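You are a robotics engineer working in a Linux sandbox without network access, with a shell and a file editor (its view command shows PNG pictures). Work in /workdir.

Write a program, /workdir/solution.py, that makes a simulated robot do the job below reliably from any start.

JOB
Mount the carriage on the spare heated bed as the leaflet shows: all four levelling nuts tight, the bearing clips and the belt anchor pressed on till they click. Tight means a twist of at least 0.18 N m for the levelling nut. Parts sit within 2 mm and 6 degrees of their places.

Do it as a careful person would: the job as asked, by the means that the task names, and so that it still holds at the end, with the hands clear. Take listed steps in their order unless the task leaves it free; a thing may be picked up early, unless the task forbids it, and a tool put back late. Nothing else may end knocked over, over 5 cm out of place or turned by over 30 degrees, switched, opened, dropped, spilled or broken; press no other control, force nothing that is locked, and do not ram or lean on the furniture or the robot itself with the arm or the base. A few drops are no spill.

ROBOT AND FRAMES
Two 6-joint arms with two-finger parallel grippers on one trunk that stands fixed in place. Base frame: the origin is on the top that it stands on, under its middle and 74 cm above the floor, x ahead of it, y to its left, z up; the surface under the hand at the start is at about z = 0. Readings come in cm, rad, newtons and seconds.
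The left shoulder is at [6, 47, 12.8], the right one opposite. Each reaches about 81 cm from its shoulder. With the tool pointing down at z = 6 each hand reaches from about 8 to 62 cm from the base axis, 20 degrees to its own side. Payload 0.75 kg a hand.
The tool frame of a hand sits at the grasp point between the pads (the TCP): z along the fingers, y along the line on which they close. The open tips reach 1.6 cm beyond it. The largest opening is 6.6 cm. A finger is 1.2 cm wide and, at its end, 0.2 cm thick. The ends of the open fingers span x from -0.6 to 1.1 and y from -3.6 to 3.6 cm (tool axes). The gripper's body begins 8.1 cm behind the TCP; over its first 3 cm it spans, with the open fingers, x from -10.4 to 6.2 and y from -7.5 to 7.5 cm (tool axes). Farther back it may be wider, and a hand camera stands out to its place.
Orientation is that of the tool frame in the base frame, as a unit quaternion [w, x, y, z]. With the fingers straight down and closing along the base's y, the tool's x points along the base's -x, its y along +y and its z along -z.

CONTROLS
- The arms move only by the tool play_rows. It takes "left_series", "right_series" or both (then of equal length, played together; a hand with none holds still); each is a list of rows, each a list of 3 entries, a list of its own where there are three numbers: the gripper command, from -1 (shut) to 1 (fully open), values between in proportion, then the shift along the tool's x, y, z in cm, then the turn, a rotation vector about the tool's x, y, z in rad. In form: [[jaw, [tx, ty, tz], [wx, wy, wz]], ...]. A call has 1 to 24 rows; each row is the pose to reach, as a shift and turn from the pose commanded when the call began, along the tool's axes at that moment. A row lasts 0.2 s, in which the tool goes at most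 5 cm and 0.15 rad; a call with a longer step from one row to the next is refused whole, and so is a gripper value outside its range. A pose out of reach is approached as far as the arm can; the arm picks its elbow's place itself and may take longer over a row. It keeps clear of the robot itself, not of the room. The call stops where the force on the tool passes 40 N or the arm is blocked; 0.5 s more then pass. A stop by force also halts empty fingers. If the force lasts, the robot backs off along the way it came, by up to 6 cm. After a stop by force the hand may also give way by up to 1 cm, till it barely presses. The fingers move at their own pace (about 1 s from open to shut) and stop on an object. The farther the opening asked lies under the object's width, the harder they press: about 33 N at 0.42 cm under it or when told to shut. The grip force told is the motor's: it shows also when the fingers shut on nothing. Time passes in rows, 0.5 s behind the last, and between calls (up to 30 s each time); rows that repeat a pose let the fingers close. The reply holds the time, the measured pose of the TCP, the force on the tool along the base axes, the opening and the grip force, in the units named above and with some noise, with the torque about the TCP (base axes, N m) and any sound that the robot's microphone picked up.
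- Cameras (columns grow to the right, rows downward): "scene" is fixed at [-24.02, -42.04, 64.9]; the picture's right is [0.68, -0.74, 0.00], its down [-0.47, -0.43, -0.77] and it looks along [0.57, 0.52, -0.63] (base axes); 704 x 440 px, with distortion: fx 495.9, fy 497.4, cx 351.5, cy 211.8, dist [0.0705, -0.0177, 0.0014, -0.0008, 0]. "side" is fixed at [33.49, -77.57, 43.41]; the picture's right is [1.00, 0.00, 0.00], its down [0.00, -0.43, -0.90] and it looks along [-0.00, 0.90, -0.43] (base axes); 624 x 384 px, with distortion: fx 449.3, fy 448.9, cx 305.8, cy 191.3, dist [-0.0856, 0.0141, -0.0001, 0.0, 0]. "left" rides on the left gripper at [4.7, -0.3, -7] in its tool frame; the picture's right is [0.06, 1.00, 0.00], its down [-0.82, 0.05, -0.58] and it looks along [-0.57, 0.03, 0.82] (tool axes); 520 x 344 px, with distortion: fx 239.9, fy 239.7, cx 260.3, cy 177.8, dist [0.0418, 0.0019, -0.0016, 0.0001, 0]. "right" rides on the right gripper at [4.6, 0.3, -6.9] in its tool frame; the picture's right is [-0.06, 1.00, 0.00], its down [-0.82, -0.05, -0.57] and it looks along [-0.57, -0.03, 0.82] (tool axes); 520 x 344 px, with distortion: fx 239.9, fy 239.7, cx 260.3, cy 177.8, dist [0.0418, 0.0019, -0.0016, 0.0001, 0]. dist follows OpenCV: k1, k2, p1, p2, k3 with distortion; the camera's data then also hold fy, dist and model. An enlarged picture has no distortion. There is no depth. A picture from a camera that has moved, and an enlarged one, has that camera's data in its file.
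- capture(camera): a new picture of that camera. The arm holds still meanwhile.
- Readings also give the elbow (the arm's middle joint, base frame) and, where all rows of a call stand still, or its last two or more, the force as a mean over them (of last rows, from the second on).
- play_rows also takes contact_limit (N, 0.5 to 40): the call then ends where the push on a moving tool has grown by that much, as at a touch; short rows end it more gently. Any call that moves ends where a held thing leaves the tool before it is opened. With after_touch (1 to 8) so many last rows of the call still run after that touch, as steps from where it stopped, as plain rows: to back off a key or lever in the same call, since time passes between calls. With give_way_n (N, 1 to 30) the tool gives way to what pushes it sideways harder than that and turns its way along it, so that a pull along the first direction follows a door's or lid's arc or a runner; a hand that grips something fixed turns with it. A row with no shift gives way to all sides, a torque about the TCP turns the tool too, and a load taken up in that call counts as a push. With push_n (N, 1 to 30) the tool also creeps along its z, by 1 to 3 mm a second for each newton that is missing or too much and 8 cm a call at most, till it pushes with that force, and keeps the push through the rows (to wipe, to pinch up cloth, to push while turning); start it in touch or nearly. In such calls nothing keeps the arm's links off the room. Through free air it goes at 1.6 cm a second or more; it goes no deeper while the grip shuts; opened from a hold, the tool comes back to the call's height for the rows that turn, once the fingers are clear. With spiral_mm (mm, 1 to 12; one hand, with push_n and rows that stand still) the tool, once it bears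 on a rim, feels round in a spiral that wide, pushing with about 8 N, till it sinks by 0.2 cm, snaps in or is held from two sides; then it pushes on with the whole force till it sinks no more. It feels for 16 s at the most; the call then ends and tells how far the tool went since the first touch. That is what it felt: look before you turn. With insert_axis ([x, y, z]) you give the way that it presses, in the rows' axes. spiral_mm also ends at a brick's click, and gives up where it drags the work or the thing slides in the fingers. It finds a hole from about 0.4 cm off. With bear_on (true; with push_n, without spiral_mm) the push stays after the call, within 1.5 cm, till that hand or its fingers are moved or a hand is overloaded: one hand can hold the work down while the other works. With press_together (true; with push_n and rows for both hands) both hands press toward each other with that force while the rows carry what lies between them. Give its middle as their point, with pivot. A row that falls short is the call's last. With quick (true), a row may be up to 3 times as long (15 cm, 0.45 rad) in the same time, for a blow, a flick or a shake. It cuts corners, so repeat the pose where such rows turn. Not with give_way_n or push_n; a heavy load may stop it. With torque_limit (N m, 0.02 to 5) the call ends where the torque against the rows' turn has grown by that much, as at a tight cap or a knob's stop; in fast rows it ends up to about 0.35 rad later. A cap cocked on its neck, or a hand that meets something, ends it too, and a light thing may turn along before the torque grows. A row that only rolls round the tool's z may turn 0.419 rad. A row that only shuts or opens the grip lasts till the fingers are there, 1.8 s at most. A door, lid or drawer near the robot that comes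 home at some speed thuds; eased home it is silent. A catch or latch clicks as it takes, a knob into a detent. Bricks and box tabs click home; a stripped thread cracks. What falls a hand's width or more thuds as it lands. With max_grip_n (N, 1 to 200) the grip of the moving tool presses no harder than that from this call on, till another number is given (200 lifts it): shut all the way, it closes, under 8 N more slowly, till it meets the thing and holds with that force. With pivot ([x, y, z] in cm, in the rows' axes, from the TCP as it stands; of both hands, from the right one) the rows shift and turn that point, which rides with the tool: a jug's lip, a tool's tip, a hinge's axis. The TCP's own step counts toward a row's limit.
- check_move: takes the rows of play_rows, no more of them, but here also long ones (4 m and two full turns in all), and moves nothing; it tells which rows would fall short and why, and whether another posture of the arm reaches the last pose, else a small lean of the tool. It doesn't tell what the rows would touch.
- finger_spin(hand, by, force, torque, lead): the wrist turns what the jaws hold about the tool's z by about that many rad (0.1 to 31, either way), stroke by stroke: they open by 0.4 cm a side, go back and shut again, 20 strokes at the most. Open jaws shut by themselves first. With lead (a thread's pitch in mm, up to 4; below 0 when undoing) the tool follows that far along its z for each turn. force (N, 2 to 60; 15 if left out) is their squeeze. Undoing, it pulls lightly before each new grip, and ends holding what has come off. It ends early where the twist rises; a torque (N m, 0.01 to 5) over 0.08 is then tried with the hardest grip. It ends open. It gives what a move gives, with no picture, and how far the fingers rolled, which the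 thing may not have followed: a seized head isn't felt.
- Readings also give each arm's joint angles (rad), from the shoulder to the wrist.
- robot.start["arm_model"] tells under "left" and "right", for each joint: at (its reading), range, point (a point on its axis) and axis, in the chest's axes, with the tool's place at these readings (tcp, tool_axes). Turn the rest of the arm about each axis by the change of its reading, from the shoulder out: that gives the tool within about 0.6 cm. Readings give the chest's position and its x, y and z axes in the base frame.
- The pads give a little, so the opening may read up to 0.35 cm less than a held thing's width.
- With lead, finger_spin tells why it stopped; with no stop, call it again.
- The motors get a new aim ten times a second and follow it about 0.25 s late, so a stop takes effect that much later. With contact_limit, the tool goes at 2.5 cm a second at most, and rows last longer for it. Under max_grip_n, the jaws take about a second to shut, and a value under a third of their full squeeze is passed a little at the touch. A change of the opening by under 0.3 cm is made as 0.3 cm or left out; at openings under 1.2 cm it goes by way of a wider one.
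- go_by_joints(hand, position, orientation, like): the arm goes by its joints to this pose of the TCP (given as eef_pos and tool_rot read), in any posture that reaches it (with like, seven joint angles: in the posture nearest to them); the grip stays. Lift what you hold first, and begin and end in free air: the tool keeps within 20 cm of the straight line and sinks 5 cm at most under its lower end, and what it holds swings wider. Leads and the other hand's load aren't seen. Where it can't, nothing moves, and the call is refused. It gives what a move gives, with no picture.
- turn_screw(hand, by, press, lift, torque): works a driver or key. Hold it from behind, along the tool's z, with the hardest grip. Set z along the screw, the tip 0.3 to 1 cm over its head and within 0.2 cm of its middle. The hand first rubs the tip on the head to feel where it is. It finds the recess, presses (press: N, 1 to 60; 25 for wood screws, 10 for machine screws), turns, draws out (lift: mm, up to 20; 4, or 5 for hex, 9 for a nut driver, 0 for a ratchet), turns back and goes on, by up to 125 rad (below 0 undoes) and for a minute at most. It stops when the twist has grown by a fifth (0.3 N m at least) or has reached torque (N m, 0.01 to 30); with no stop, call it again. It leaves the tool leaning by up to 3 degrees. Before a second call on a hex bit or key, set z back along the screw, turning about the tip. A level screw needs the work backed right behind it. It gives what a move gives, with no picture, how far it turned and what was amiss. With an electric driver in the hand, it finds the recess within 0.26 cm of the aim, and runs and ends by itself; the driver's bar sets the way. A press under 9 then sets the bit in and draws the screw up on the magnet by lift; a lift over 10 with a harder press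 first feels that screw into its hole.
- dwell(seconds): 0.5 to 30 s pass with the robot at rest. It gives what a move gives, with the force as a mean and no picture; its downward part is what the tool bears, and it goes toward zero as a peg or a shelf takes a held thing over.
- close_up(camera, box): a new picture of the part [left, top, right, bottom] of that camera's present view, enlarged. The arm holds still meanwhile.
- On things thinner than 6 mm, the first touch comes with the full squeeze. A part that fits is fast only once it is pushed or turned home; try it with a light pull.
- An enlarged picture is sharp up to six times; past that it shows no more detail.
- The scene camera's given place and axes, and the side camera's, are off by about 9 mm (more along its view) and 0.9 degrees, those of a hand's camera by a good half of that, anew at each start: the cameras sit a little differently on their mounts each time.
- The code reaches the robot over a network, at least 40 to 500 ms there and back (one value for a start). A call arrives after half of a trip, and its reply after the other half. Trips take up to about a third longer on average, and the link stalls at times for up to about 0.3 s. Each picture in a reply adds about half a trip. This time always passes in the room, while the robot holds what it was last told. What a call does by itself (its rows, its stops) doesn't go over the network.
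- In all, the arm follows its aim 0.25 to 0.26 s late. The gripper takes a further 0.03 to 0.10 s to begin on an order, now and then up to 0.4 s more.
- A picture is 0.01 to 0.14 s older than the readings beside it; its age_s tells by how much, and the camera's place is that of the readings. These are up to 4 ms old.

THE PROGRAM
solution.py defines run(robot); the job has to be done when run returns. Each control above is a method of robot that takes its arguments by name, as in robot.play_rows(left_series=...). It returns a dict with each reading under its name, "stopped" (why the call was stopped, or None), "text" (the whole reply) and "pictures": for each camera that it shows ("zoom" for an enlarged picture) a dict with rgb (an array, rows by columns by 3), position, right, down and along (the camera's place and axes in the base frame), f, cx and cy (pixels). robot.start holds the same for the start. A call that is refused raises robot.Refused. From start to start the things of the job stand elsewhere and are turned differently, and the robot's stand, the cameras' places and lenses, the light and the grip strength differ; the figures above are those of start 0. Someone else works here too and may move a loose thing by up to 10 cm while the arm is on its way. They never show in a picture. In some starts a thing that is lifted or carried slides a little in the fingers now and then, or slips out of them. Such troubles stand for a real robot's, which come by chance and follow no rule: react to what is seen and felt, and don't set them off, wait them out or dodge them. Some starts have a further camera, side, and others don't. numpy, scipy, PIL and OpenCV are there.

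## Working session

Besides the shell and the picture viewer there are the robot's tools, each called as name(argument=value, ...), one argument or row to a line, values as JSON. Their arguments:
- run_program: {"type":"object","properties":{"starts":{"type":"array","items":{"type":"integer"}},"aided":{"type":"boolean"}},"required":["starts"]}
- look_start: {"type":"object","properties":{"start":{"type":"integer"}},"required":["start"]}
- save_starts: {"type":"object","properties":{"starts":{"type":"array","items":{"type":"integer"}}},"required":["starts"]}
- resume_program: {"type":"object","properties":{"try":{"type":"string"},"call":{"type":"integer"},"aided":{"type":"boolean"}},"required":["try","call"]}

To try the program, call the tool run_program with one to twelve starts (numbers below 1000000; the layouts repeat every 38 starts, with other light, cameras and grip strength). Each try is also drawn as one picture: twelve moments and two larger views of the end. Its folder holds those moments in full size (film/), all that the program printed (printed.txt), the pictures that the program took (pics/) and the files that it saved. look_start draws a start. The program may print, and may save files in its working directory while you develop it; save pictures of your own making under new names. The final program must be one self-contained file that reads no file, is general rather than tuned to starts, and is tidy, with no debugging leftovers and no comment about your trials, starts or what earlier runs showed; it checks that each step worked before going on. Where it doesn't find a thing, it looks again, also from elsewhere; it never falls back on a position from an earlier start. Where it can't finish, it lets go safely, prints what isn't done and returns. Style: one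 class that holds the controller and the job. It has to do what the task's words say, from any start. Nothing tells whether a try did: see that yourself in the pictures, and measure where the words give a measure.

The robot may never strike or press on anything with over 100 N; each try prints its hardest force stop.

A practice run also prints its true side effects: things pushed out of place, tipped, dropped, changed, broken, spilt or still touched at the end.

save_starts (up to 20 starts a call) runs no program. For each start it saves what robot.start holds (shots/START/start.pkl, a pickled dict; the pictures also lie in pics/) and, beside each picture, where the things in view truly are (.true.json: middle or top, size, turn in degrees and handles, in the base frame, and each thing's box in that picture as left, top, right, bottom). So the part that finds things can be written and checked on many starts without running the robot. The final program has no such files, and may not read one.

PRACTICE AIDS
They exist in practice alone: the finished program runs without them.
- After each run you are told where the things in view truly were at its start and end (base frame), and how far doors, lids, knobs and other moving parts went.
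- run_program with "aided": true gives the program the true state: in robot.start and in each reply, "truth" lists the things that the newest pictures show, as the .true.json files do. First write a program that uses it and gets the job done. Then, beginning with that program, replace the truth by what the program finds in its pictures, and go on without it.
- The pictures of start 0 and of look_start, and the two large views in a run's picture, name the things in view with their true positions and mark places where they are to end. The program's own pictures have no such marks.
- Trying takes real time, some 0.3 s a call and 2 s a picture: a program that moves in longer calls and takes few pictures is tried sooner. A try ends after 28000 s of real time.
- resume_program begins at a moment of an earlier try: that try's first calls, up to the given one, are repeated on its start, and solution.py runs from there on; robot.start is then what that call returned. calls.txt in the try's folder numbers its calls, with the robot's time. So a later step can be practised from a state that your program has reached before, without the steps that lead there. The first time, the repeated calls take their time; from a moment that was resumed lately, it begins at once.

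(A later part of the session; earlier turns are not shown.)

```bash
cd /workdir; cat src/g_place.py; cat src/e_find.py
```

```text
    def engage(self, hand, seat):
        """Brings the held part into its seat, pressing it on if it snaps. Gives the seat's pose, or None if it won't go in."""
        held = self.arms[hand].held
        kind, clicks = KINDS[held.kind], self.clicks
        place = self.best_turn(hand, held.kind, held.offset, self.bed @ seat)
        if place is None:
            return None
        seat, level = inv(self.bed) @ place, kind.entry
        if held.rest is CARRIAGE:
            self.carry_level(hand, self.tool(hand) @ held.offset, place @ shift(z=level + 2))
        else:
            self.travel(hand, place @ shift(z=level + 2.2) @ inv(held.offset))
        work = self.gauge(hand, self.bed, (1,))
        self.hover(hand, work @ seat @ shift(z=level) @ inv(held.offset), 0.8)
        # The odds of where the seat truly is, as seen from where the pictures put it. Each miss lowers them there.
        offsets = np.array(list(product(np.arange(-0.4, 0.41, 0.02), repeat=2)))
        odds = (1 + (length(offsets) / 0.12) ** 2) ** -1.5
        for _ in range(14):
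            work = self.gauge(hand, work)
            place = work @ seat @ shift(*offsets[odds.argmax()])
            self.trim(hand, held.offset, place @ shift(z=level), 0.04, 0.1 if held.rest.round else 0.005)
            height = self.feel_down(hand, held.offset, place[2, 3] + kind.inside - 0.12) + kind.inside - 0.12
            self.say('stop %.2f' % height, offsets[odds.argmax()], self.tool(hand)[:3, :3].T @ ((self.tool(hand) @ held.offset)[:3, 3] - (work @ seat)[:3, 3]))
            if height < kind.inside and (not kind.snaps or self.snap_on(hand, clicks)):
                return work @ seat
            landed = (inv(work @ seat) @ self.tool(hand) @ held.offset)[:2, 3]
            play = kind.play[::-1] if height > kind.entry + 0.1 else kind.play
            odds *= 1 - 0.8 * np.exp(-length((offsets - landed) / play) ** 2)
            level = np.clip(height, kind.entry - 0.15, kind.entry + 0.3)
            self.sink(hand, min(height - level, 0) - 0.55)
            self.relax(hand)
        self.line(hand, shift(z=3) @ self.tool(hand), speed=6)
        return None

    def snap_on(self, hand, clicks):
        """Presses the held part harder and harder. Tells whether more than so many clicks have been heard by then."""
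        for force in (10, 16, 22, 27, 31, 34):
            if self.clicks == clicks:
                self.press(hand, force)
                self.say('press', force, (self.tool(hand) @ self.arms[hand].held.offset)[:3, 3], self.state[hand + '_wrist_force'], self.clicks - clicks)
        self.relax(hand)
        return self.clicks > clicks

    def level_tips(self, hand, low, high):
        """Brings the open fingertips between two heights."""
        for _ in range(6):
            height = apply(self.tool(hand), TIP)[2]
            if low < height < high:
                return
            if height > high:
                self.feel_down(hand, shift(*TIP), high - 0.15, 0.15)
            else:
                self.sink(hand, height - min(high, low + 0.4))
            self.relax(hand)

    def grip_nut(self, hand, nut, place):
        """Takes a new hold of a nut on its stud, with the wrist wound back. Gives the nut's pose, or None."""
        for _ in range(6):
            self.set_jaws(hand, NUT_OPENING)
            plate = self.bed[2, 3] + PLATE_HEIGHT + (0.3 if self.joints(hand)[2] > STEADY_ELBOW else 0.7)
            self.level_tips(hand, plate, plate + 4)
            if abs(self.joints(hand)[5] - SIDE[hand] * ROLL) > 0.05:
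                self.roll(hand, -ROLL)
            seen = self.sight(self.look(hand, place[:3, 3], 2), nut, place)
            if seen is None:
                continue
            place = shift(*seen[:3, 3])
            goal = shift(*seen[:2, 3], seen[2, 3] + 0.4) @ turn(Z, heading(self.tool(hand))) @ turn(X, np.pi)
            self.trim(hand, shift(0.28, 0, TIP[2]), goal, 0.1, 0.1)
            self.level_tips(hand, seen[2, 3] + 0.25, seen[2, 3] + 0.6)
            self.set_jaws(hand, 0)
            self.say('  grip', (inv(self.tool(hand)) @ place)[:3, 3], self.width(hand))
            if 3 < self.width(hand) < 3.5 and 0.17 < apply(self.tool(hand), TIP)[2] - seen[2, 3] < 0.68:
                return place
        return None

    def tighten(self, hand):
        """Turns a gripped nut on in small steps, up to TWIST. Gives the greatest twist that it has taken."""
        twists = []
        for angle in np.arange(0.12, 1.3, 0.12):
            self.roll(hand, angle - ROLL, 0.07)
            torque = self.send(hand, [self.arms[hand].command] * 4)[hand + "_wrist_torque"][2]
            lag = abs(self.joints(hand)[5] - self.arms[hand].command[5])
            twists.append((torque + WRIST_STIFFNESS * lag) / 2 - WRIST_FRICTION)
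            if twists[-1] > TWIST or twists[-1] < max(twists) - 0.2 or self.width(hand) < 3.1:
                break
        self.say('tighten', np.array(twists), torque, lag, self.width(hand))
        return max(twists)

    def screw_down(self, nut):
        """Turns a nut down its stud, stroke by stroke, with the hand that is less stretched there. Tells whether it is tight."""
        place = self.bed @ nut.pose @ shift(z=0.4)
        grips = [grip for grip in self.grips("nut", nut.rest, True) if grip.style[0] == 0]
        options = [(hand, self.solve(hand, place @ grip.tool), place @ grip.tool) for hand, grip in product(SIDE, grips)]
        hand, _, tool = max((option for option in options if option[1] is not None),
                            key=lambda option: option[1][2] + SIDE[option[0]] * option[1][5] / 10)
        self.arms[hand].opening = NUT_OPENING
        self.travel(hand, shift(z=2.5) @ tool)
        self.hover(hand, tool, 1.2)
        seated, twist = False, 0
        for _ in range(20):
            place = self.grip_nut(hand, nut, place)
            if place is None:
                break
            if seated:
                twist = self.tighten(hand)
                if twist > TWIST:
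                    break
                seated = twist > 0.1
            else:
                reply = self.roll(hand, ROLL, torque_limit=0.12)
                seated = "torque" in (reply["stopped"] or "")
                self.say('stroke', seated, (inv(self.tool(hand)) @ place)[:3, 3], self.joints(hand)[5].round(2), self.width(hand), reply[hand + '_wrist_torque'])
        self.let_go(hand)
        return twist > TWIST

    def sight(self, view, part, place):
        """Where a picture shows a part that should be on the work at about a place, or None."""
        others = [solid for other in self.mounted if other is not part for solid in moved(inv(part.pose) @ other.pose, other.rest.solids)]
        body = shape(part.rest.solids, others + moved(inv(part.pose), SOLIDS["bed"]))
        # A bearing that has caught on a stop of its cradle shows that by its slant.
        turns = (0.15, 0.001, 0.01) if part.kind == "bearing" else (0.03, 0.03, 0.03)
        fit = track_part(view, part.kind, body, place, (0.3, 0.3, 0.15, *turns), (14, 8, 4, 2))
        self.say('sight', part.kind, '%.2f/%d' % (fit.score, fit.count), untwist(inv(self.bed @ part.pose) @ fit.pose) * [1, 1, 1, 57, 57, 57])
        return fit.pose if fit.score > 0.7 * KINDS[part.kind].score and length(fit.pose[:3, 3] - place[:3, 3]) < 0.7 else None

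    def misfit(self, hand, part):
        """The shift and turn of a part from its seat, from a picture that shows it and the work; None if it isn't there."""
        seat = self.bed @ part.pose
        for zoom in (1, 1, 1) if part.rest is CARRIAGE else (1.5, 2.5, 1):
            view = self.look(hand, seat[:3, 3], zoom)
            seen = self.sight(view, part, seat)
            if seen is not None:
                view.free = view.free & ~silhouette(view, seen, part.rest.hulls, 4)
                work = track_shape(view, self.work_shape(part.kind), self.bed, (0.3, 0.3, 0.15, 0.01, 0.01, 0.01), (10, 6, 3, 2))
                error = untwist(inv((work.pose if work.score > 0.5 else self.bed) @ part.pose) @ seen)
                self.say('misfit', part.kind, '%.2f/%d' % (work.score, work.count), error * [1, 1, 1, 57, 57, 57])
                return error
            self.line(hand, shift(z=1) @ self.tool(hand) @ turn(Z, 0.3))
        return None

    def make_fast(self, hand, part):
        """Tells whether a part that has been let go sits as it should: a nut tight, and any other in its place."""
        if part.kind == "nut":
            return self.screw_down(part) or self.screw_down(part)
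        if KINDS[part.kind].snaps:
            return True
        error = self.misfit(hand, part)
        return error is not None and (np.abs(error[:3]) < KINDS[part.kind].leeway).all() and tilt(twist(error)) < 3.3 * DEG

    def fit_part(self, hand, seat):
        """Puts the held part in its seat. Tells whether it sits there; if not, it goes back on the table."""
        held = self.arms[hand].held
        place = self.engage(hand, seat)
        if place is not None:
            if held.kind in ("spacer", "carriage"):
                self.line(hand, place @ shift(z=0.5) @ inv(held.offset), speed=4)
            if held.kind in ("carriage", "nut"):
                self.feel_down(hand, held.offset, place[2, 3] - 0.3)
            self.relax(hand)
            self.let_go(hand)
            part = Record(kind=held.kind, rest=held.rest, pose=seat)
            if self.make_fast(hand, part):
                self.say('== fitted', held.kind)
                self.mounted.append(part)
                return True
            self.say('AMISS', held.kind)
            part.pose, held.grip.tool, held.grip.skew = place, inv(held.offset), np.eye(4)
            if held.kind == "nut" or not self.grasp(hand, part, held.grip):
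                self.look_for(hand, part)
                return False
            self.arms[hand].held.origin = held.origin
        self.say('SET ASIDE', held.kind)
        self.put_down(hand, {})
        return False

    # ---- the job

    def mount_part(self, kind, seat):
        for _ in range(6):
            try:
                if self.fit_part(self.fetch(kind, seat), seat):
                    return
            except InterruptedError as slip:
                self.say('SLIP', slip)
                hand = next(hand for hand, arm in self.arms.items() if arm.held)
                part = Record(kind=kind, pose=self.tool(hand) @ self.arms[hand].held.offset)
                self.let_go(hand)
                self.look_for(hand, part)
        raise RuntimeError(f"a {kind} could not be fitted")

    def prepare(self):
        """Calibrates both arms and finds the parts."""
        for hand in SIDE:
            self.resync(hand)
        self.park("right")
        self.find_bed()
        views = []
        for hand in SIDE:
            self.calibrate(hand)
            self.adjust()
            views += self.survey(hand)
            if hand == "left":
                self.find_carriage()
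        self.take_stock(views)
        self.say(self.bed[:3, 3], [(p.kind[:2], *p.pose[:2, 3].round(1).tolist()) for p in self.parts])

    def clear_hands(self):
        """Sets down what the hands still hold, and takes them out of the way."""
        for hand, arm in sorted(self.arms.items(), key=lambda item: self.tool(item[0])[2, 3]):
            try:
                if arm.held:
                    self.line(hand, shift(z=3) @ self.tool(hand), speed=6)
                    self.put_down(hand, {})
                elif self.width(hand) > arm.opening + 0.5:
                    self.let_go(hand)
                self.park(hand)
            except (InterruptedError, self.robot.Refused) as trouble:
                arm.held = None
                print(f"The {hand} hand could not be cleared: {trouble}")

    def work(self):
        """Does the whole job, or as much of it as can be done, and ends with the hands clear."""
        try:
            self.prepare()
            for kind, seats in STEPS.items():
                for seat in seats:
                    self.mount_part(kind, seat)
        except (RuntimeError, ValueError, self.robot.Refused) as trouble:
            self.say(traceback.format_exc())
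            missing = {kind: len(seats) - sum(part.kind == kind for part in self.mounted) for kind, seats in STEPS.items()}
            print(f"Not done: {trouble}. Still to be mounted:", {kind: count for kind, count in missing.items() if count})
        self.clear_hands()

    # ---- finding the parts

    def known_work(self, view):
        """The pixels in which a picture shows the carriage or what is mounted."""
        placed = [(self.bed @ part.pose, part) for part in self.mounted]
        placed += [(part.pose, part) for part in self.parts if part.rest is CARRIAGE]
        hulls = [apply(frame, hull) for frame, part in placed for hull in part.rest.hulls]
        return silhouette(view, np.eye(4), [hull for hull in hulls if apply(inv(view.pose), hull)[:, 2].min() > 1], 3)

    def notice(self, view):
        """Brings the list of loose parts up to date with a picture."""
        work = self.known_work(view)
        for kind in RESTS:
            for border in patches(view, kind):
                loose = work[border[:, 1], border[:, 0]].mean() < 0.5 and stands_alone(view, border)
                found = guesses(view, border, kind, 0) if loose else []
                if found and found[0].share > 0.5 and self.on_table(found[0].pose[:3, 3]):
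                    part = next(guess for guess in found if guess.rest is RESTS[kind][0])
                    part.range = length(part.pose[:3, 3] - view.pose[:3, 3])
                    same = [old for old in self.loose(kind) if length(old.pose[:2, 3] - part.pose[:2, 3]) < 1.5]
                    if not same and part.range < 48:
                        self.parts.append(part)
                    elif same and part.range < same[0].range:
                        vars(same[0]).update(vars(part))

    def loose(self, kind):
        return [part for part in self.parts if part.kind == kind]

    def forget(self, part):
        self.parts = [other for other in self.parts if other is not part]

    def on_table(self, place):
        return (beside(apply(inv(self.bed), place), (12.5, 10)) > 0 and length(place[:2] - self.bed[:2, 3]) < 58
                and place[0] < np.interp(place[1], GRID, self.far_edge) + 1)

    def survey(self, hand):
        """Looks over a hand's half of the table, each time from other places."""
        if hand == "right":
            y = self.bed[1, 3] - 27
            stops = [(x, y, 0) for x in (4, 15, 26, 37, 48)]
        else:
            y = self.bed[1, 3] + 12
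            stops = [(x, y, 0) for x in (50, 39, 28)] + [(25, y, 2.4), (14, y - 8, 2.4)]
        ahead, aside, turned = [(0, 0, 0), (5, 8, 0.4), (8, -8, -0.4), (-3, 0, 1.6)][self.surveys % 4]
        views = [self.look_at(hand, (x + ahead, y + aside), 23, spin + turned) for x, y, spin in stops]
        return [view for view in views if view]

    def take_stock(self, views):
        """Maps the table and lists the loose parts anew."""
        self.parts = self.loose("carriage")
        for view in views:
            view.unknown = view.free & ~self.known_work(view)
        if not self.surveys:
            self.far_edge, self.bare = far_edge(views, self.bed[0, 3] + 13), bare_table(views)
        self.surveys += 1
        for view in views:
            self.notice(view)

    def find_carriage(self):
        """Looks over the left of the table until the carriage is seen."""
        self.parts = [part for part in self.parts if part.kind != "carriage"]
        for spin, (x, y) in product((0, 1.2), ((27, 42), (20, 44), (36, 42), (26, 32), (40, 30), (48, 44))):
            view = self.look_at("left", (x, y), 26, spin)
            part = view and Record(kind="carriage", rest=CARRIAGE, pose=rough_carriage(view))
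            if part and self.refit(view, part):
                self.parts.append(part)
                return
        raise RuntimeError("the carriage was not found")

    def look_for(self, hand, part):
        """Looks round the place of a part that is no longer there, from several sides if need be."""
        self.forget(part)
        if part.kind == "carriage":
            self.find_carriage()
            return
        known = len(self.loose(part.kind))
        for spin in heading(self.tool(hand) @ DOWN) + np.array([0, 1.6, -1.6, 3.1]):
            view = self.look_at(hand, part.pose[:2, 3], 21, spin, 5)
            if view:
                self.notice(view)
            if len(self.loose(part.kind)) > known:
                return
```

```bash
cd /workdir; cat src/b_shapes.py; cat src/a_geometry.py
```

```text
# --------------------------------------------------------------------------------- shapes

COLOURS = {"wood": (190, 135, 85), "nest": (225, 175, 105), "bed": (190, 40, 55), "black": (50, 48, 48),
           "steel": (170, 165, 160), "hole": (35, 20, 15), "spacer": (125, 48, 35), "nut": (235, 200, 50),
           "clip": (230, 105, 25), "anchor": (55, 85, 190), "bearing": (175, 170, 160)}
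MATERIALS = list(COLOURS)
# Each material's stretch of (log red/green, log blue/green), counted from the colour of the table.
CHROMA = {"wood": [(-0.03, 0.04), (0.03, -0.11)], "bed": [(0.3, 0.42), (1.3, 0.55)],
          "spacer": [(0.36, 0.1), (0.62, -0.14)], "nut": [(-0.2, -0.5), (-0.05, -1.6)],
          "clip": [(0.16, -0.15), (0.5, -1.0)], "anchor": [(-0.35, 0.8), (-0.9, 1.25)],
          "bearing": [(-0.16, 0.2), (-0.3, 0.42)]}
HUES = list(CHROMA)


def box(xs, ys, zs, material):
    """A solid is a convex prism: its base polygon, the way to its other end, and its material."""
    (x0, x1), (y0, y1) = sorted(xs), sorted(ys)
    base = [(x0, y0, zs[0]), (x1, y0, zs[0]), (x1, y1, zs[0]), (x0, y1, zs[0])]
    return np.array(base, float), np.array([0, 0, zs[1] - zs[0]], float), material


def cylinder(x, y, radius, zs, material, sides=24):
    angles = (np.arange(sides) + 0.5) * 2 * np.pi / sides
    radius *= 1 + (np.pi / sides) ** 2 / 3
    base = np.c_[x + radius * np.cos(angles), y + radius * np.sin(angles), np.full(sides, zs[0])]
    return base, np.array([0, 0, zs[1] - zs[0]], float), material


def moved(frame, solids):
    return [(apply(frame, base), frame[:3, :3] @ way, material) for base, way, material in solids]


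def nest_solids():
    """The nest in which the bed lies loose, from the middle of the bed's top; x runs along the long side."""
    solids = [box((-12.47, 12.47), (-9.97, 9.97), (-1.05, -0.3), "nest")]
    for a, b in CORNERS:
        solids += [cylinder(11.8 * a, 9.3 * b, 0.4, (-0.3, -0.25), "steel", 16),
                   box((6.03 * a, 9.47 * a), (8.57 * b, 9.77 * b), (-0.3, 0.25), "nest"),
                   box((11.07 * a, 12.27 * a), (4.03 * b, 6.97 * b), (-0.3, 0.25), "nest")]
    return solids


def carriage_solids():
    """The carriage, from the middle of its plate's top. Of its steel parts only the tops show: their sides mirror."""
    plate = (-0.4, 0)
    solids = [box((-4, 4), (-1.4, 1.4), plate, "black"), box((-0.79, 0.79), (-0.49, 0.49), (0.8, 0.88), "steel")]
    for a in (-1, 1):
        solids += [box((-11.1, 11.1), (6.4 * a, 8.6 * a), plate, "black"),
                   box((3.5 * a, 6.9 * a), (-7, 7), plate, "black")]
    for (x, y), a in product(CRADLES, (-1, 1)):
        solids += [box((x + 0.81 * a, x + 1.09 * a), (y - 1.19, y + 1.19), (0.74, 0.78), "steel"),
                   box((x - 1.08, x + 1.08), (y + 1.26 * a, y + 1.49 * a), (0.3, 0.34), "steel")]
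        solids += [box((x + 1.15 * a, x + 1.47 * a), (y + 0.88 * b, y + 1.2 * b), (0.48, 0.52), "steel") for b in (-1, 1)]
    return solids


def bearing_solids():
    solids = [cylinder(0, 0, 0.75, (-1.17, 1.17), "bearing"), cylinder(0, 0, 0.55, (-1.2, 1.2), "hole", 16)]
    solids += [cylinder(0, 0, 0.755, (z - 0.06, z + 0.06), "hole") for z in (-RING, RING)]
    return moved(shift(z=0.75) @ turn(X, np.pi / 2), solids)


BED_HEIGHT, STUD_HEIGHT, RING = 1.1, 3.6, 0.8
STUDS = [(10 * a, 7.5 * b) for a, b in CORNERS]
CRADLES = [(5.2 * a, 3.4 * b) for a, b in CORNERS]
# The small parts are drawn from the middle of their underside, as they sit in the assembly.
SOLIDS = {
    "nest": nest_solids(),
    "bed": [box((-10.97, 10.97), (-8.47, 8.47), (-0.3, 0), "bed")]
    + [cylinder(x, y, 0.2, (0, STUD_HEIGHT - 0.2), "steel", 12) for x, y in STUDS],
    "carriage": carriage_solids(),
    "spacer": [cylinder(0, 0, 0.8, (0.05, 1.75), "spacer"), cylinder(0, 0, 0.225, (0, 1.77), "hole", 16)],
    "nut": [cylinder(0, 0, 1.68, (0.01, 0.99), "nut"), cylinder(0, 0, 0.39, (0.005, 0.995), "wood", 16),
            cylinder(0, 0, 0.235, (0, 1), "hole", 16)],
    "bearing": bearing_solids(),
    "clip": [box((-1.44, 1.44), (-0.8, 0.8), (1.6, 1.88), "clip")]
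    + [box((1.15 * a, 1.44 * a), (-0.8, 0.8), (0, 1.6), "clip") for a in (-1, 1)],
    "anchor": [box((-1.24, 1.24), (-0.94, 0.94), (0, 1.48), "anchor")]
    + [box((0.165 * a, 1.24 * a), (-0.94, 0.94), (1.48, 2.18), "anchor") for a in (-1, 1)],
}


def shape(solids, backdrop=()):
    """Faces and edges of some solids. Those of the backdrop only hide them or lie behind them."""
    every = list(solids) + list(backdrop)
    faces = max(len(base) for base, _, _ in every) + 2
    normals, offsets = np.zeros((len(every), faces, 3)), np.ones((len(every), faces))
    starts, ends, owners, middles = [], [], [], []
    for k, (base, way, _) in enumerate(every):
        n, following, middle = len(base), np.roll(base, -1, 0), base.mean(0) + way / 2
        outward = unit(np.r_[np.cross(following - base, way), [-way, way]])
        anchors = np.r_[base, [base[0], base[0] + way]]
        outward *= np.sign(((anchors - middle) * outward).sum(1))[:, None]
        normals[k, :n + 2], offsets[k, :n + 2] = outward, (outward * anchors).sum(1)
        middles.append(middle)
        if k < len(solids):
            i = np.arange(n)
            starts += [base, base + way, base]
            ends += [following, following + way, base + way]
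            owners += [np.c_[np.full(n, k), i, other] for other in (np.full(n, n), np.full(n, n + 1), (i - 1) % n)]
    return Record(normals=normals, offsets=offsets, starts=np.concatenate(starts), ends=np.concatenate(ends),
                  owners=np.concatenate(owners), middles=np.array(middles),
                  materials=np.array([MATERIALS.index(solid[2]) for solid in every] + [0]))


def cast(body, eye, points):
    """The solid (-1 for none) that the ray to each point meets first, and the shade of that face."""
    rays = (points - eye).astype(np.float32)
    slope = (rays @ body.normals.reshape(-1, 3).T.astype(np.float32)).reshape(len(rays), *body.offsets.shape)
    slope[slope == 0] = 1e-9
    depth = (body.offsets - body.normals @ eye).astype(np.float32) / slope
    entries = np.where(slope < 0, depth, 0)
    near, far = entries.max(2), np.where(slope > 0, depth, 1e9).min(2)
    near = np.where((near > 0) & (near < far), near, np.inf)
    solid, ray = near.argmin(1), np.arange(len(rays))
    hit = np.isfinite(near[ray, solid])
    upward = body.normals[solid, entries[ray, solid].argmax(1), 2]
    return np.where(hit, solid, -1), np.where(hit, 0.55 + 0.45 * np.clip(upward, 0, 1), 1)


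def subset(record, chosen):
    return Record(**{name: values[chosen] for name, values in vars(record).items()})


def corners_of(solids):
    return np.concatenate([np.r_[base, base + way] for base, way, _ in solids])


def resting(kind, rotation):
    """A way for a part to lie: its pose over the point of the floor under its middle."""
    corners = apply(rotation, corners_of(SOLIDS[kind]))
    low, high = corners.min(0), corners.max(0)
    frame = shift(*-(low + high)[:2] / 2, -low[2]) @ rotation
    solids = moved(frame, SOLIDS[kind])
    size = high - low
    is_round = abs(size[0] - size[1]) < 0.02
    return Record(frame=frame, size=size, round=is_round, body=shape(solids), solids=solids,
                  blocks=[((0, 0), size[0] / 2, size[2]) if is_round else (size[:2] / 2, 0, size[2])],
                  hulls=[corners_of([solid]) for solid in solids if solid[2] != "hole"])


UPRIGHT, ON_SIDE, ON_END, ON_HEAD = np.eye(4), turn(X, np.pi / 2), turn(Y, np.pi / 2), turn(X, np.pi)
RESTS = {kind: [resting(kind, rotation) for rotation in rotations] for kind, rotations in {
    "spacer": (UPRIGHT, ON_SIDE), "nut": (UPRIGHT,), "bearing": (UPRIGHT, ON_SIDE),
    "clip": (UPRIGHT, ON_SIDE, ON_END, ON_HEAD), "anchor": (UPRIGHT, ON_SIDE, ON_END, ON_HEAD)}.items()}
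TOOTH = np.array([(1.49, -0.22, 0.01), (1.7, -0.085, 0.01), (1.7, 0.085, 0.01), (1.49, 0.22, 0.01)]), np.array([0, 0, 0.98]), "nut"
TOOTH_ANGLE = 2 * np.pi / 14
TOOTHED_NUT = shape([cylinder(0, 0, 1.53, (0.011, 0.989), "nut", 28)] + SOLIDS["nut"][1:]
                    + [moved(turn(Z, k * TOOTH_ANGLE), [TOOTH])[0] for k in range(14)])
# The carriage is held by its post, so that is the size which a grip has to reckon with.
CARRIAGE = Record(frame=UPRIGHT, size=np.array([1.6, 1, 0.9]), round=False, body=shape(SOLIDS["carriage"]),
                  solids=SOLIDS["carriage"], blocks=[((11.1, 8.6), 0, 0), ((6.7, 4.9), 0, 0.9)],
                  hulls=[corners_of([solid]) for solid in SOLIDS["carriage"]])
"""Mounts the carriage set on the spare heated bed, in the order of the leaflet.

Lengths are in cm, angles in rad, and poses are 4 x 4 matrices. Both arms first calibrate
themselves on the bed. Every part is then found, gripped and guided home by fitting its
outline in the pictures of the hand cameras.
"""
from itertools import product
from types import SimpleNamespace as Record

import cv2
import numpy as np
from scipy.optimize import least_squares
from scipy.spatial.transform import Rotation

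# ---------------------------------------------------------------------------------- poses

X, Y, Z = 0, 1, 2
DEG = np.pi / 180
CORNERS = [(-1, -1), (1, 1), (-1, 1), (1, -1)]


def pose(rotation=np.eye(3), place=(0, 0, 0)):
    out = np.eye(4)
    out[:3, :3], out[:3, 3] = rotation, place
    return out


def shift(x=0, y=0, z=0):
    return pose(place=(x, y, z))


def turn(axis, angle):
    """Turn about a coordinate axis; an array of angles gives an array of poses."""
    out = np.zeros(np.shape(angle) + (4, 4))
    i, j = (axis + 1) % 3, (axis + 2) % 3
    out[..., 3, 3] = out[..., axis, axis] = 1
    out[..., i, i] = out[..., j, j] = np.cos(angle)
    out[..., j, i], out[..., i, j] = np.sin(angle), -np.sin(angle)
    return out


def twist(vector):
    """Pose from a shift and a rotation vector."""
    return pose(Rotation.from_rotvec(vector[3:]).as_matrix(), vector[:3])


def untwist(frame):
    return np.concatenate([frame[..., :3, 3], Rotation.from_matrix(frame[..., :3, :3]).as_rotvec()], -1)


def inv(frame):
    return np.linalg.inv(frame)


def apply(frame, points):
    return np.asarray(points) @ frame[:3, :3].T + frame[:3, 3]


def length(vectors):
    return np.linalg.norm(vectors, axis=-1)


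def unit(vectors):
    return vectors / np.maximum(length(vectors), 1e-9)[..., None]


def beside(points, half):
    """Level distance of points from a rectangle round the origin; below zero inside it."""
    over = np.abs(points[..., :2]) - half
    return length(np.maximum(over, 0)) + np.minimum(over.max(-1), 0)


def heading(frame):
    return np.arctan2(frame[1, 0], frame[0, 0])


def tilt(frame):
    """Angle between the z axis of a pose and that of its parent."""
    return np.arccos(np.clip(frame[2, 2], -1, 1))


def jacobian(function, at, step=1e-5):
    value = function(at)
    return np.array([(function(at + step * way) - value) / step for way in np.eye(len(at))]).T


# ----------------------------------------------------------------------------------- arms

SIDE = {"left": 1, "right": -1}
DOWN = turn(Y, np.pi)
LINKS = [(Z, (0, 0, 0)), (Y, (0, 0, 0)), (Y, (5.95, 0, 30)), (Z, (0, 0, 20)), (Y, (0, 0, 10)), (Z, (0, 0, 19.975))]
JOINT_RANGE = np.array([[-1.0, -1.7, 0.40, -1.6, 0.3, -2.95], [2.2, 1.15, 3.0, 1.6, 2.1, 2.95]])
LINK_MASSES = [(1, 0.8, (2, 0, 21)), (2, 0.8, (0, 0, 10)), (3, 0.4, (0, 0, 5)), (5, 0.8, (0, 0, -10.5))]
CAMERA_MOUNT = {
    hand: pose(Rotation.from_matrix([[0.06 * s, -0.817, -0.574], [0.998, 0.049 * s, 0.034 * s],
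                                     [0, -0.575, 0.818]]).as_matrix(), (4.7, -0.27 * s, -6.9))
    for hand, s in SIDE.items()}
SHOULDER = np.eye(6)[1]
TIP = np.array([0.35, 0, 1.6])
FULL_OPENING = 6.6


def shoulder(hand):
    return np.array([6, 47 * SIDE[hand], 12.8])


def link_frames(hand, joints):
    """Poses of the six links, the last being the tool's, at one or many sets of joint angles."""
    frame, frames = shift(*shoulder(hand)), []
    for k, (axis, offset) in enumerate(LINKS):
        frame = frame @ shift(*offset) @ turn(axis, joints[..., k] * (1 if axis == Y else -SIDE[hand]))
        frames.append(frame)
    return frames


def forward(hand, joints):
    return link_frames(hand, joints)[-1]


def inverse(hand, tool):
    """Joint angles that give a tool pose with the elbow up, or None beyond the arm's length."""
    side = SIDE[hand]
    wrist = apply(tool, (0, 0, -19.975)) - shoulder(hand)
    upper, lower, crank = np.hypot(5.95, 30), 30, np.arctan2(5.95, 30)
    cosine = (wrist @ wrist - upper ** 2 - lower ** 2) / (2 * upper * lower)
    if abs(cosine) >= 1:
        return None
    bend, swing = np.arccos(cosine), np.arctan2(wrist[1], wrist[0])
    lean = np.arctan2(length(wrist[:2]), wrist[2]) - np.arctan2(lower * np.sin(bend), upper + lower * cosine)
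    rest = inv(turn(Z, swing) @ turn(Y, lean + bend)) @ tool
    roll, pitch, spin = Rotation.from_matrix(rest[:3, :3]).as_euler("ZYZ")
    return np.array([-side * swing, lean - crank, bend + crank, -side * roll, pitch, -side * spin])


def clear_of_wall(hand, joints):
    """The wall is beside the left arm's foot, so that elbow must not swing out past it."""
    return hand == "right" or -30 * np.sin(joints[1]) * np.sin(joints[0]) < 6


def joint_torques(hand, joints, loads):
    """Torques (N m) on the joints from forces (N), each given with its link and its point there."""
    frames, torques = link_frames(hand, joints), np.zeros(6)
    for link, force, point in loads:
        for k in range(link + 1):
            axis = frames[k][:3, LINKS[k][0]] * (1 if LINKS[k][0] == Y else -SIDE[hand])
            torques[k] += axis @ np.cross(apply(frames[link], point) - frames[k][:3, 3], force) / 100
    return torques


def joint_slack(hand, joints, payload):
    """How far each joint lies from its command while it is driven up, and while it is driven down."""
    weights = [(link, (0, 0, -9.81 * mass), point) for link, mass, point in LINK_MASSES + [(5, payload, TIP)]]
    load = joint_torques(hand, joints, weights)
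    rising = np.array([-3.2, -2, -3, -2.5, -4.3, -4.3]) + np.array([0, 0.8, 0, 15, 0, 0]) * load
    falling = np.array([3.2, 15, 14, 2.5, 4.3, 4.3]) + np.array([0, 3, 0, 15, 0, 0]) * load
    return rising / 1000, falling / 1000


def hand_points(opening):
    """Points on the fingers and round the gripper's body, in tool axes."""
    half = opening / 2
    points = []
    for z in (1.6, 0.6, -0.6, -2, -3.5):
        grow = (1.6 - z) / 4.6
        xs = np.linspace(-0.2 - 1.6 * grow, 0.9 + 0.9 * grow, 3)
        points += product(xs, np.outer((-1, 1), (half + 0.4 * grow, half + 0.2 + 1.9 * grow)).ravel(), [z])
    points += product((-3, 0, 3), (-7.5, -5, -2.5, 0, 2.5, 5, 7.5), (-8, -11, -14))
    points += product((-10.4, -7, 6.2), (-3, 0, 3), (-8, -11, -14))
    points += product([6.2], (-2, 2), [-6.5])
    return np.array(points)
```

```bash
cd /workdir; cat src/c_vision.py; cat mk.sh clean.sh dev/sm.sh
```

```text
# --------------------------------------------------------------------------------- vision

FINGER_EDGE = np.array([(1.8, 2.08, -3), (0.85, 0.12, 1.6), (0.85, 0, 1.6), (-0.16, 0, 1.6), (-1.8, 0.45, -3)])
FINGER_HULLS = [np.r_[FINGER_EDGE, [(-3, 0.8, -6.5), (2.4, 3.3, -6), (-2, 4, -6)]],
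                np.array(list(product((-2, 2.3), (0.7, 5), (-3.3, -6))))]
GRID = np.arange(-90.0, 91)


def make_view(picture, wood):
    axes = np.array([picture["right"], picture["down"], picture["along"]], float).T
    image = picture["rgb"].astype(np.float32)
    lens = picture.get("dist")
    return Record(image=image, wood=wood, free=np.ones(image.shape[:2], np.uint8),
                  focal=np.array([picture["f"], picture.get("fy", picture["f"])]),
                  centre=np.array([picture["cx"], picture["cy"]]),
                  lens=np.zeros(5) if lens is None else np.array(lens, float),
                  pose=pose(Rotation.from_matrix(axes).as_matrix(), picture["position"]))


def project(view, frame, points):
    """Pixels of points that are given in a frame."""
    seen = apply(inv(view.pose) @ frame, points)
    x, y = np.moveaxis(np.clip(seen[..., :2] / np.maximum(seen[..., 2:], 1e-3), -4, 4), -1, 0)
    k1, k2, p1, p2, k3 = view.lens
    r = np.minimum(x * x + y * y, 2)
    gain = 1 + r * (k1 + r * (k2 + r * k3))
    bent = [x * gain + 2 * p1 * x * y + p2 * (r + 2 * x * x), y * gain + p1 * (r + 2 * y * y) + 2 * p2 * x * y]
    return np.stack(bent, -1) * view.focal + view.centre


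def to_level(view, pixels, height):
    """Where the rays through some pixels come down to a height; far away if they never do."""
    flat = (np.array(pixels, float) - view.centre) / view.focal
    flat = cv2.undistortPoints(flat.reshape(-1, 1, 2), np.eye(3), view.lens)[:, 0]
    rays, eye = np.c_[flat, np.ones(len(flat))] @ view.pose[:3, :3].T, view.pose[:3, 3]
    return eye + rays * ((height - eye[2]) / np.minimum(rays[:, 2:], -1e-3))


def shows(view, pixels):
    """Which pixels lie inside the picture and are not behind the hand."""
    rows, columns = view.free.shape
    u, v = np.moveaxis(np.round(pixels).astype(int), -1, 0)
    inside = (u > 2) & (u < columns - 3) & (v > 2) & (v < rows - 3)
    return inside & (view.free[np.clip(v, 0, rows - 1), np.clip(u, 0, columns - 1)] > 0)


def sample(image, pixels):
    pixels = pixels.astype(np.float32)
    return cv2.remap(image, pixels[..., 0], pixels[..., 1], cv2.INTER_LINEAR, borderMode=cv2.BORDER_REPLICATE)


def silhouette(view, frame, hulls, margin=0):
    mask = np.zeros_like(view.free)
    for points in hulls:
        hull = cv2.convexHull(np.round(project(view, frame, points) * 16).astype(np.int32))
        cv2.fillConvexPoly(mask, hull, 1, shift=4)
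    return cv2.dilate(mask, np.ones((2 * margin + 1,) * 2))


def log_chroma(colours):
    logs = np.log(colours + 6)
    return np.stack([logs[..., 0] - logs[..., 1], logs[..., 2] - logs[..., 1]], -1)


def wood_chroma(picture):
    chroma = log_chroma(picture["rgb"].astype(np.float32)).reshape(-1, 2)
    middle = np.array([0.28, -0.37])
    for radius in (0.2, 0.12, 0.12):
        near = length(chroma - middle) < radius
        middle = np.median(chroma[near], 0) if near.mean() > 0.02 else middle
    return middle


def hue_distances(view, colours):
    """How far colours lie from each material of CHROMA."""
    chroma = (log_chroma(colours) - view.wood).astype(np.float32)[..., None, :]
    start, end = np.array(list(CHROMA.values()), np.float32).transpose(1, 0, 2)
    # A part is pale only where it shines; in the shade such a colour is wood that the part lights up.
    shade = np.clip(np.log(np.percentile(view.image[::4, ::4, 0], 75) / (colours[..., 0] + 6)), 0, 1)[..., None]
    along = ((chroma - start) * (end - start)).sum(-1) / length(end - start) ** 2
    along = np.clip(along, 0.7 * shade * np.equal(HUES, "clip"), 1 + shade * np.equal(HUES, "wood"))
    return length(chroma - start - along[..., None] * (end - start))


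def hue_mask(view, name):
    """The pixels that have a material's colour."""
    if not hasattr(view, "hues"):
        distances = hue_distances(view, cv2.GaussianBlur(view.image, (0, 0), 0.8))
        view.hues = np.where(distances.min(2) < 0.3, distances.argmin(2), -1)
    return (view.hues == HUES.index(name)).astype(np.uint8) & view.free


def paper_mask(view):
    """The pixels of wide white things."""
    wood, green = hue_mask(view, "wood") > 0, view.image[..., 1]
    white = hue_mask(view, "bearing") & (green > (1.25 * np.median(green[wood]) if wood.any() else 150))
    size = 2 * int(0.6 * view.focal[0] / view.pose[2, 3]) + 1
    white = cv2.morphologyEx(white, cv2.MORPH_CLOSE, np.ones((3, 3)))
    return cv2.dilate(cv2.morphologyEx(white, cv2.MORPH_OPEN, np.ones((size, size))), np.ones((5, 5)))


def outline(view, frame, body, spacing=5):
    """Marks, some pixels apart, on those edges of a shape that show as a clean step in colour."""
    eye = apply(inv(frame), view.pose[:3, 3])
    solid, first, second = body.owners.T
    front = body.normals @ eye > body.offsets
    crease = np.abs(body.normals[solid, first, 2] - body.normals[solid, second, 2]) > 0.7
    edges = np.flatnonzero((front[solid, first] != front[solid, second]) | (front[solid, first] & crease))
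    starts, ways = body.starts[edges], body.ends[edges] - body.starts[edges]
    counts = np.ceil(length(ways) / length(starts + ways / 2 - eye) * view.focal[0] / spacing).astype(int)
    shares = np.concatenate([(np.arange(n) + 0.5) / n for n in counts])
    starts, ways, solid = (np.repeat(values, counts, 0) for values in (starts, ways, solid[edges]))
    marks = Record(points=starts + shares[:, None] * ways, along=unit(ways), solid=solid)
    marks = subset(marks, shows(view, project(view, frame, marks.points)))
    if not len(marks.points):
        return marks
    marks.out = unit(np.cross(marks.along, marks.points - eye))
    marks.out *= np.where(((marks.points - body.middles[marks.solid]) * marks.out).sum(1) < 0, -1, 1)[:, None]
    step = 2 / view.focal[0] * length(marks.points - eye)[:, None] * marks.out
    hits, shades = zip(*[cast(body, eye, marks.points + k * step) for k in (-1, -0.1, 0.1, 1)])
    material = body.materials[np.array(hits)]
    colour = np.array(list(COLOURS.values()))[material] * np.array(shades)[..., None]
    marks.inner, marks.outer, marks.contrast = material[1], material[2], unit(colour[1] - colour[2])
    mirror = (marks.inner == MATERIALS.index("bearing")) & (marks.outer != MATERIALS.index("hole"))
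    return subset(marks, (hits[1] == marks.solid) & ~mirror & (length(colour[1] - colour[2]) > 45)
                  & (length(colour[0] - colour[1]) < 30) & (length(colour[2] - colour[3]) < 30))


def find_edges(view, frame, marks, reach):
    """Looks across each mark of an outline, up to reach pixels far, for the step that it predicts."""
    pixels = project(view, frame, marks.points)
    tangent = unit(project(view, frame, marks.points + 0.01 * marks.along) - pixels)
    normal = tangent[:, ::-1] * (1, -1)
    normal *= np.sign(((project(view, frame, marks.points + 0.01 * marks.out) - pixels) * normal).sum(1))[:, None]
    steps = np.arange(-reach - 2.5, reach + 2.51, 0.5)
    grid = pixels[:, None] + steps[:, None] * normal[:, None]
    profile = sum(sample(view.image, grid + k * tangent[:, None]) for k in (-1, 0, 1)) / 3
    change = (profile[:, 2:-6] + profile[:, 3:-5] - profile[:, 5:-3] - profile[:, 6:-2]) / 3
    strength = (change * marks.contrast[:, None]).sum(2)
    weight = np.tile(np.exp(-0.5 * (steps[4:-4] / reach) ** 2), (len(pixels), 1))
    for name in ("spacer", "nut", "clip", "anchor"):
        rim = (marks.inner == MATERIALS.index(name)) & (marks.inner != marks.outer)
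        if rim.any():
            distances = hue_distances(view, profile[rim])
            lead = np.delete(distances, HUES.index(name), -1).min(-1) - distances[..., HUES.index(name)]
            member = np.clip(0.5 + lead / 0.3, 0, 1)
            strength[rim] = length(change[rim])
            weight[rim] *= np.clip(2 * (member[:, :-8] - member[:, 8:]), 0, 1)
    before, peak, after = strength[:, :-2], strength[:, 1:-1], strength[:, 2:]
    merit = np.where((peak >= before) & (peak > after), peak * weight[:, 1:-1], 0)
    best = np.arange(len(pixels)), merit.argmax(1)
    bend = np.minimum(before[best] - 2 * peak[best] + after[best], -1e-6)
    found = pixels + (steps[5:-5][best[1]] + 0.25 * (before[best] - after[best]) / bend)[:, None] * normal
    visible = shows(view, pixels)
    edges = Record(points=marks.points, pixels=found, normal=normal, inner=marks.inner)
    return subset(edges, visible & shows(view, found) & (merit[best] > 3)), visible.sum()


def edge_errors(view, frame, edges):
    return ((project(view, frame, edges.points) - edges.pixels) * edges.normal).sum(1)


def track(view, marks_from, prior, spread, reaches=(6, 3, 2), start=None):
    """Fits a pose to a picture by its outline. The spread tells how sure the prior is, in its own axes."""
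    frame, stiffness = prior if start is None else start, np.diag(1 / np.array(spread, float) ** 2)
    for reach in reaches:
        marks = marks_from(frame)
        edges, visible = find_edges(view, frame, marks, reach) if len(marks.points) else (marks, 0)
        if len(edges.points) < 6:
            return Record(pose=prior, score=0, count=0)
        slopes = jacobian(lambda step: edge_errors(view, frame @ twist(step), edges), np.zeros(6))
        errors, step = edge_errors(view, frame, edges), np.zeros(6)
        for rounds in range(1, 7):
            scale = max(reach / 2 / rounds, 0.6)
            weights = 1 / (1 + ((errors + slopes @ step) / scale) ** 2) ** 2
            information = slopes.T @ (weights[:, None] * slopes)
            pull = slopes.T @ (weights * errors) + stiffness @ untwist(inv(prior) @ frame)
            step = -np.linalg.solve(information + stiffness, pull)
        frame = frame @ twist(step)
    count = (np.abs(edge_errors(view, frame, edges)) < max(1, view.focal[0] / 500)).sum()
    return Record(pose=frame, score=count / visible, count=count, information=information, edges=edges)


def track_shape(view, body, prior, spread, reaches=(6, 3, 2), start=None):
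    return track(view, lambda frame: outline(view, frame, body), prior, spread, reaches, start)


def track_part(view, kind, body, prior, spread, reaches):
    """Fits a part. A nut is fitted as a disc first, and then by its teeth, however they stand."""
    fit = track_shape(view, body, prior, spread, reaches)
    if kind == "nut":
        spins = turn(Z, np.arange(4) * TOOTH_ANGLE / 4)
        fits = [track_shape(view, TOOTHED_NUT, prior @ spin, (*spread[:5], 0.2), (5, 3, 2), fit.pose @ spin) for spin in spins]
        fit = max(fits, key=lambda fit: fit.count)
        fit.pose = fit.pose @ turn(Z, -heading(inv(prior) @ fit.pose))
    return fit


def find_rings(view, frame, radius, angles):
    """Searches round a pose for the two dark rings of a lying bearing. Gives its pose and how well they show."""
    pixel = length(frame[:3, 3] - view.pose[:3, 3]) / view.focal[0]
    grey = np.log(cv2.GaussianBlur(view.image.mean(2), (0, 0), 0.035 / pixel) + 10)
    steps = np.arange(-radius, radius, 0.06)
    offsets = np.array(list(product(steps, steps, [0])))
    middles = project(view, frame, offsets + (0, 0, 1.3)) - project(view, frame, np.array([0, 0, 1.3]))
    best = frame, 0
    for angle in angles:
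        eye = apply(inv(frame @ turn(Z, angle)), view.pose[:3, 3])
        arc = np.arctan2(eye[0], eye[2] - 0.75) + np.linspace(-1, 1, 6)
        lines = [[(0.75 * np.sin(a), y + aside, 0.75 + 0.75 * np.cos(a)) for a in arc for y in (-RING, RING)]
                 for aside in (0, -0.15, 0.15)]
        ring, left, right = (sample(grey, middles[:, None] + line) for line in project(view, frame @ turn(Z, angle), lines))
        darker = np.clip(np.minimum(left, right) - ring, -0.1, 0.7).reshape(len(offsets), -1, 2).mean(1).min(1)
        if darker.max() > best[1]:
            best = frame @ shift(*offsets[darker.argmax()]) @ turn(Z, angle), darker.max()
    return best


def finger_marks(opening, eye):
    """The outline of the dark fingertips, as the hand's camera sees it."""
    points, along, away = [], [], []
    for side, (first, last, count, out) in product((-1, 1), ((0, 1, 14, 1), (2, 3, 6, -1), (4, 3, 14, -1))):
        start, end = (FINGER_EDGE[[first, last]] + (0, opening / 2, 0)) * (1, side, 1)
        points += list(np.linspace(start, end, count + 2)[1:-1])
        along += [unit(end - start)] * count
        away += [(max(out, 0), side * out, max(out, 0))] * count
    points, along = np.array(points), np.array(along)
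    out = unit(np.cross(along, points - eye))
    black = np.full(len(points), MATERIALS.index("black"))
    return Record(points=points, along=along, out=out * np.sign((out * away).sum(1))[:, None], inner=black,
                  outer=0 * black, contrast=np.tile(-unit(np.array([1, 0.6, 0.4])), (len(points), 1)))


def bed_rim(view):
    """Pixels on the border of the biggest red patch, save where the picture or a finger cuts it off."""
    mask = cv2.morphologyEx(hue_mask(view, "bed"), cv2.MORPH_OPEN, np.ones((3, 3)))
    count, labels, stats, _ = cv2.connectedComponentsWithStats(mask)
    if count < 2 or stats[1:, cv2.CC_STAT_AREA].max() < 500:
        return None
    patch = (labels == 1 + stats[1:, cv2.CC_STAT_AREA].argmax()).astype(np.uint8)
    cv2.fillConvexPoly(patch, cv2.convexHull(cv2.findNonZero(patch)), 1)
    rim = cv2.findContours(patch, cv2.RETR_EXTERNAL, cv2.CHAIN_APPROX_NONE)[0][0][::2, 0]
    true = cv2.erode(view.free, np.ones((9, 9)), borderValue=0) & cv2.dilate(mask, np.ones((5, 5)))
    rim = rim[true[rim[:, 1], rim[:, 0]] > 0]
    return rim if len(rim) > 40 else None


def red_places(view):
    """The two poses that the bed may have if it is the biggest red patch of a picture; none without such a patch."""
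    rim = bed_rim(view)
    if rim is None:
        return []
    middle, _, angle = cv2.minAreaRect(to_level(view, rim, BED_HEIGHT)[:, :2].astype(np.float32))
    return [shift(*middle, BED_HEIGHT) @ turn(Z, (angle + more) * DEG) for more in (0, 90)]


def fit_bed(view, guess):
    """Fits the bed, first to the border of its red face and then by all its edges. Gives None if it doesn't fit."""
    rim = bed_rim(view)
    if rim is None:
        return None
    points = np.r_[[view.pose[:3, 3]], to_level(view, rim, BED_HEIGHT)]

    def placed(error):
        return view.pose @ twist(error) @ inv(view.pose) @ guess

    def misses(error):
        ends = apply(inv(placed(error)), points)
        hits = ends[0] + (ends[1:] - ends[0]) * ends[0, 2] / (ends[0, 2] - ends[1:, 2:])
        return np.r_[(np.abs(hits[:, :2]) - (11, 8.5)).max(1), error[:3] * 0.3, error[3:] * 3]

    error = np.zeros(6)
    for loss, scale in (("soft_l1", 0.5), ("cauchy", 0.2)):
        error = least_squares(misses, error, loss=loss, f_scale=scale).x
    if np.mean(np.abs(misses(error)[:-6]) < 0.5) < 0.6:
        return None
    fit = track_shape(view, shape(SOLIDS["bed"] + SOLIDS["nest"]), placed(error), [1] * 3 + [0.1] * 3, (5, 3, 2, 2))
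    return fit if fit.score > 0.7 and fit.count > 120 else None


def patches(view, kind):
    """The borders of the whole patches of a part's colour."""
    mask = hue_mask(view, kind) & ~paper_mask(view) if kind == "bearing" else hue_mask(view, kind)
    mask = cv2.morphologyEx(mask, cv2.MORPH_OPEN, np.ones((3, 3)))
    if kind == "bearing":
        mask = cv2.morphologyEx(mask, cv2.MORPH_CLOSE, np.ones((5, 5)))
    clear = cv2.erode(view.free, np.ones((3, 3)), borderValue=0)
    for border in cv2.findContours(mask, cv2.RETR_LIST, cv2.CHAIN_APPROX_NONE)[0]:
        if cv2.contourArea(border, True) < -20 and clear[border[:, 0, 1], border[:, 0, 0]].mean() > 0.93:
            yield border[:, 0]


def overlap(view, border, rest, frame):
    """Slides a part over its floor to cover a patch. Gives the pose and the share that they have in common."""
    scale, middle = 48 / np.ptp(border, axis=0).max(), border.mean(0)

    def paint(polygons):
        canvas = np.zeros((96, 96), np.uint8)
        for polygon in polygons:
            cv2.fillPoly(canvas, [np.round(((polygon - middle) * scale + 48) * 16).astype(np.int32)], 1, shift=4)
        return canvas

    def centre(canvas):
        moments = cv2.moments(canvas, True)
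        return (np.array([moments["m10"], moments["m01"]]) / max(moments["m00"], 1) - 48) / scale + middle

    patch = cv2.dilate(paint([border]), np.ones((int(scale / 2) * 2 + 1,) * 2))
    for _ in range(2):
        covered = paint([cv2.convexHull(project(view, frame, hull).astype(np.float32))[:, 0] for hull in rest.hulls])
        ends = to_level(view, [centre(patch), centre(covered)], frame[2, 3] + rest.size[2] / 2)
        frame = shift(*ends[0] - ends[1]) @ frame
    return frame, (patch & covered).sum() / (patch | covered).sum()


def guesses(view, border, kind, floor):
    """The ways in which a part could lie so as to make a patch, the likeliest first."""
    middle = to_level(view, [border.mean(0)], floor + 0.8)[0]
    depth = apply(inv(view.pose), middle)[2]
    area = (cv2.contourArea(border) + len(border) / 2) * depth ** 3 / view.focal[0] ** 2 / length(middle - view.pose[:3, 3])
    if not (5 < area < 14 if kind == "nut" else 1.3 < area < 9):
        return []
    found = []
    for rest in RESTS[kind]:
        angles = [0] if rest.round else np.arange(0, 360 if rest is RESTS["clip"][2] else 180, 12) * DEG
        fits = [overlap(view, border, rest, shift(*middle[:2], floor) @ turn(Z, angle)) for angle in angles]
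        frame, share = max(fits, key=lambda fit: fit[1])
        found.append(Record(kind=kind, rest=rest, pose=frame, share=share))
    return sorted(found, key=lambda guess: -guess.share)


def stands_alone(view, border):
    """Whether a patch is surrounded by bare table or paper."""
    ring = (border - border.mean(0)) * 1.3 + 4 * unit(border - border.mean(0)) + border.mean(0)
    u, v = np.round(ring[shows(view, ring)]).astype(int).T
    return (hue_mask(view, "wood") | paper_mask(view))[v, u].sum() > 0.55 * len(u)


def far_edge(views, nearest):
    """For each y of GRID, the x at which a leaflet stands on the table, at nearest or beyond."""
    cells = np.stack(np.broadcast_arrays(GRID[:, None], GRID, 0), -1)
    votes = np.zeros(cells.shape[:2])
    for view in views:
        pixels, green = project(view, np.eye(4), cells), view.image[..., 1]
        pale = hue_mask(view, "bearing") & (green > 0.7 * np.median(green[view.free > 0]))
        votes += shows(view, pixels) * sample((pale & view.unknown) - 2.0 * hue_mask(view, "wood"), pixels)
    blocked = cv2.morphologyEx((votes > 0).astype(np.uint8), cv2.MORPH_CLOSE, np.ones((3, 5)))
    blocked = cv2.morphologyEx(blocked, cv2.MORPH_OPEN, np.ones((1, 9)))
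    blocked[GRID < nearest], blocked[-1] = 0, 1
    return cv2.erode(GRID[blocked.argmax(0)][None] - 0.5, np.ones((1, 5)))[0]


def rough_carriage(view):
    """The level pose in which the carriage's plate best covers the dark pixels of a picture."""
    axis, near = np.arange(-10, 80, 0.5), np.arange(-15, 15.1, 0.5)
    pixels = project(view, np.eye(4), np.stack(np.broadcast_arrays(axis[:, None], axis, 1.6), -1))
    red = cv2.GaussianBlur(view.image[..., 0], (0, 0), 1)
    dark = red < 0.4 * np.percentile(red[view.free > 0], 75)
    votes = (shows(view, pixels) * sample(2 * dark.astype(np.float32) - 1, pixels)).astype(np.float32)
    best = -np.inf, None
    for angle in np.arange(0, 180, 3) * DEG:
        x, y, _ = np.abs(apply(turn(Z, -angle), np.stack(np.broadcast_arrays(near[:, None], near, 0), -1))).transpose(2, 0, 1)
        plate = (x < 11.1) & (y < 8.6) & ((y > 6.4) | (x < 6.9) & ((x > 3.5) | (y < 1.4)))
        beside = (x < 12.6) & (y < 10.1) & ~plate
        scores = cv2.filter2D(votes, -1, plate / plate.sum() - beside / beside.sum(), borderType=cv2.BORDER_CONSTANT)
        if scores.max() > best[0]:
            i, j = np.unravel_index(scores.argmax(), scores.shape)
            best = scores.max(), shift(axis[i], axis[j], 1.6) @ turn(Z, angle)
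    return best[1]


def bare_table(views):
    """The cells of GRID that the pictures show to be bare wood."""
    cells = np.stack(np.broadcast_arrays(GRID[:, None], GRID, 0), -1)
    votes = np.zeros(cells.shape[:2])
    for view in views:
        pixels = project(view, np.eye(4), cells)
        votes += shows(view, pixels) * sample(hue_mask(view, "wood") - np.float32(0.4), pixels)
    return votes > 0
#!/bin/bash
cd /workdir; cat src/[a-z]_*.py > dev/job.py; cat dev/job.py dev/trailer.py dev/exp/common.py dev/exp/$1.py > solution.py; python -c "import ast;ast.parse(open('solution.py').read())"; wc -l dev/job.py
#!/bin/bash
cd /workdir; cat src/[a-z]_*.py | grep -v '^ *self\.say(' > solution.py
printf '\n\ndef run(robot):\n    Assembler(robot).work()\n' >> solution.py
python -c "import solution" && wc -l solution.py; grep -n 'say\|traceback' solution.py
#!/bin/bash
# usage: sm.sh RUN START
grep -v '  trim\|  feel\|gauge\|stroke False\|press \|heard.: .snap' /workdir/runs/$(printf %03d $1)_start$2/dev.txt | cut -c1-${3:-170}
```

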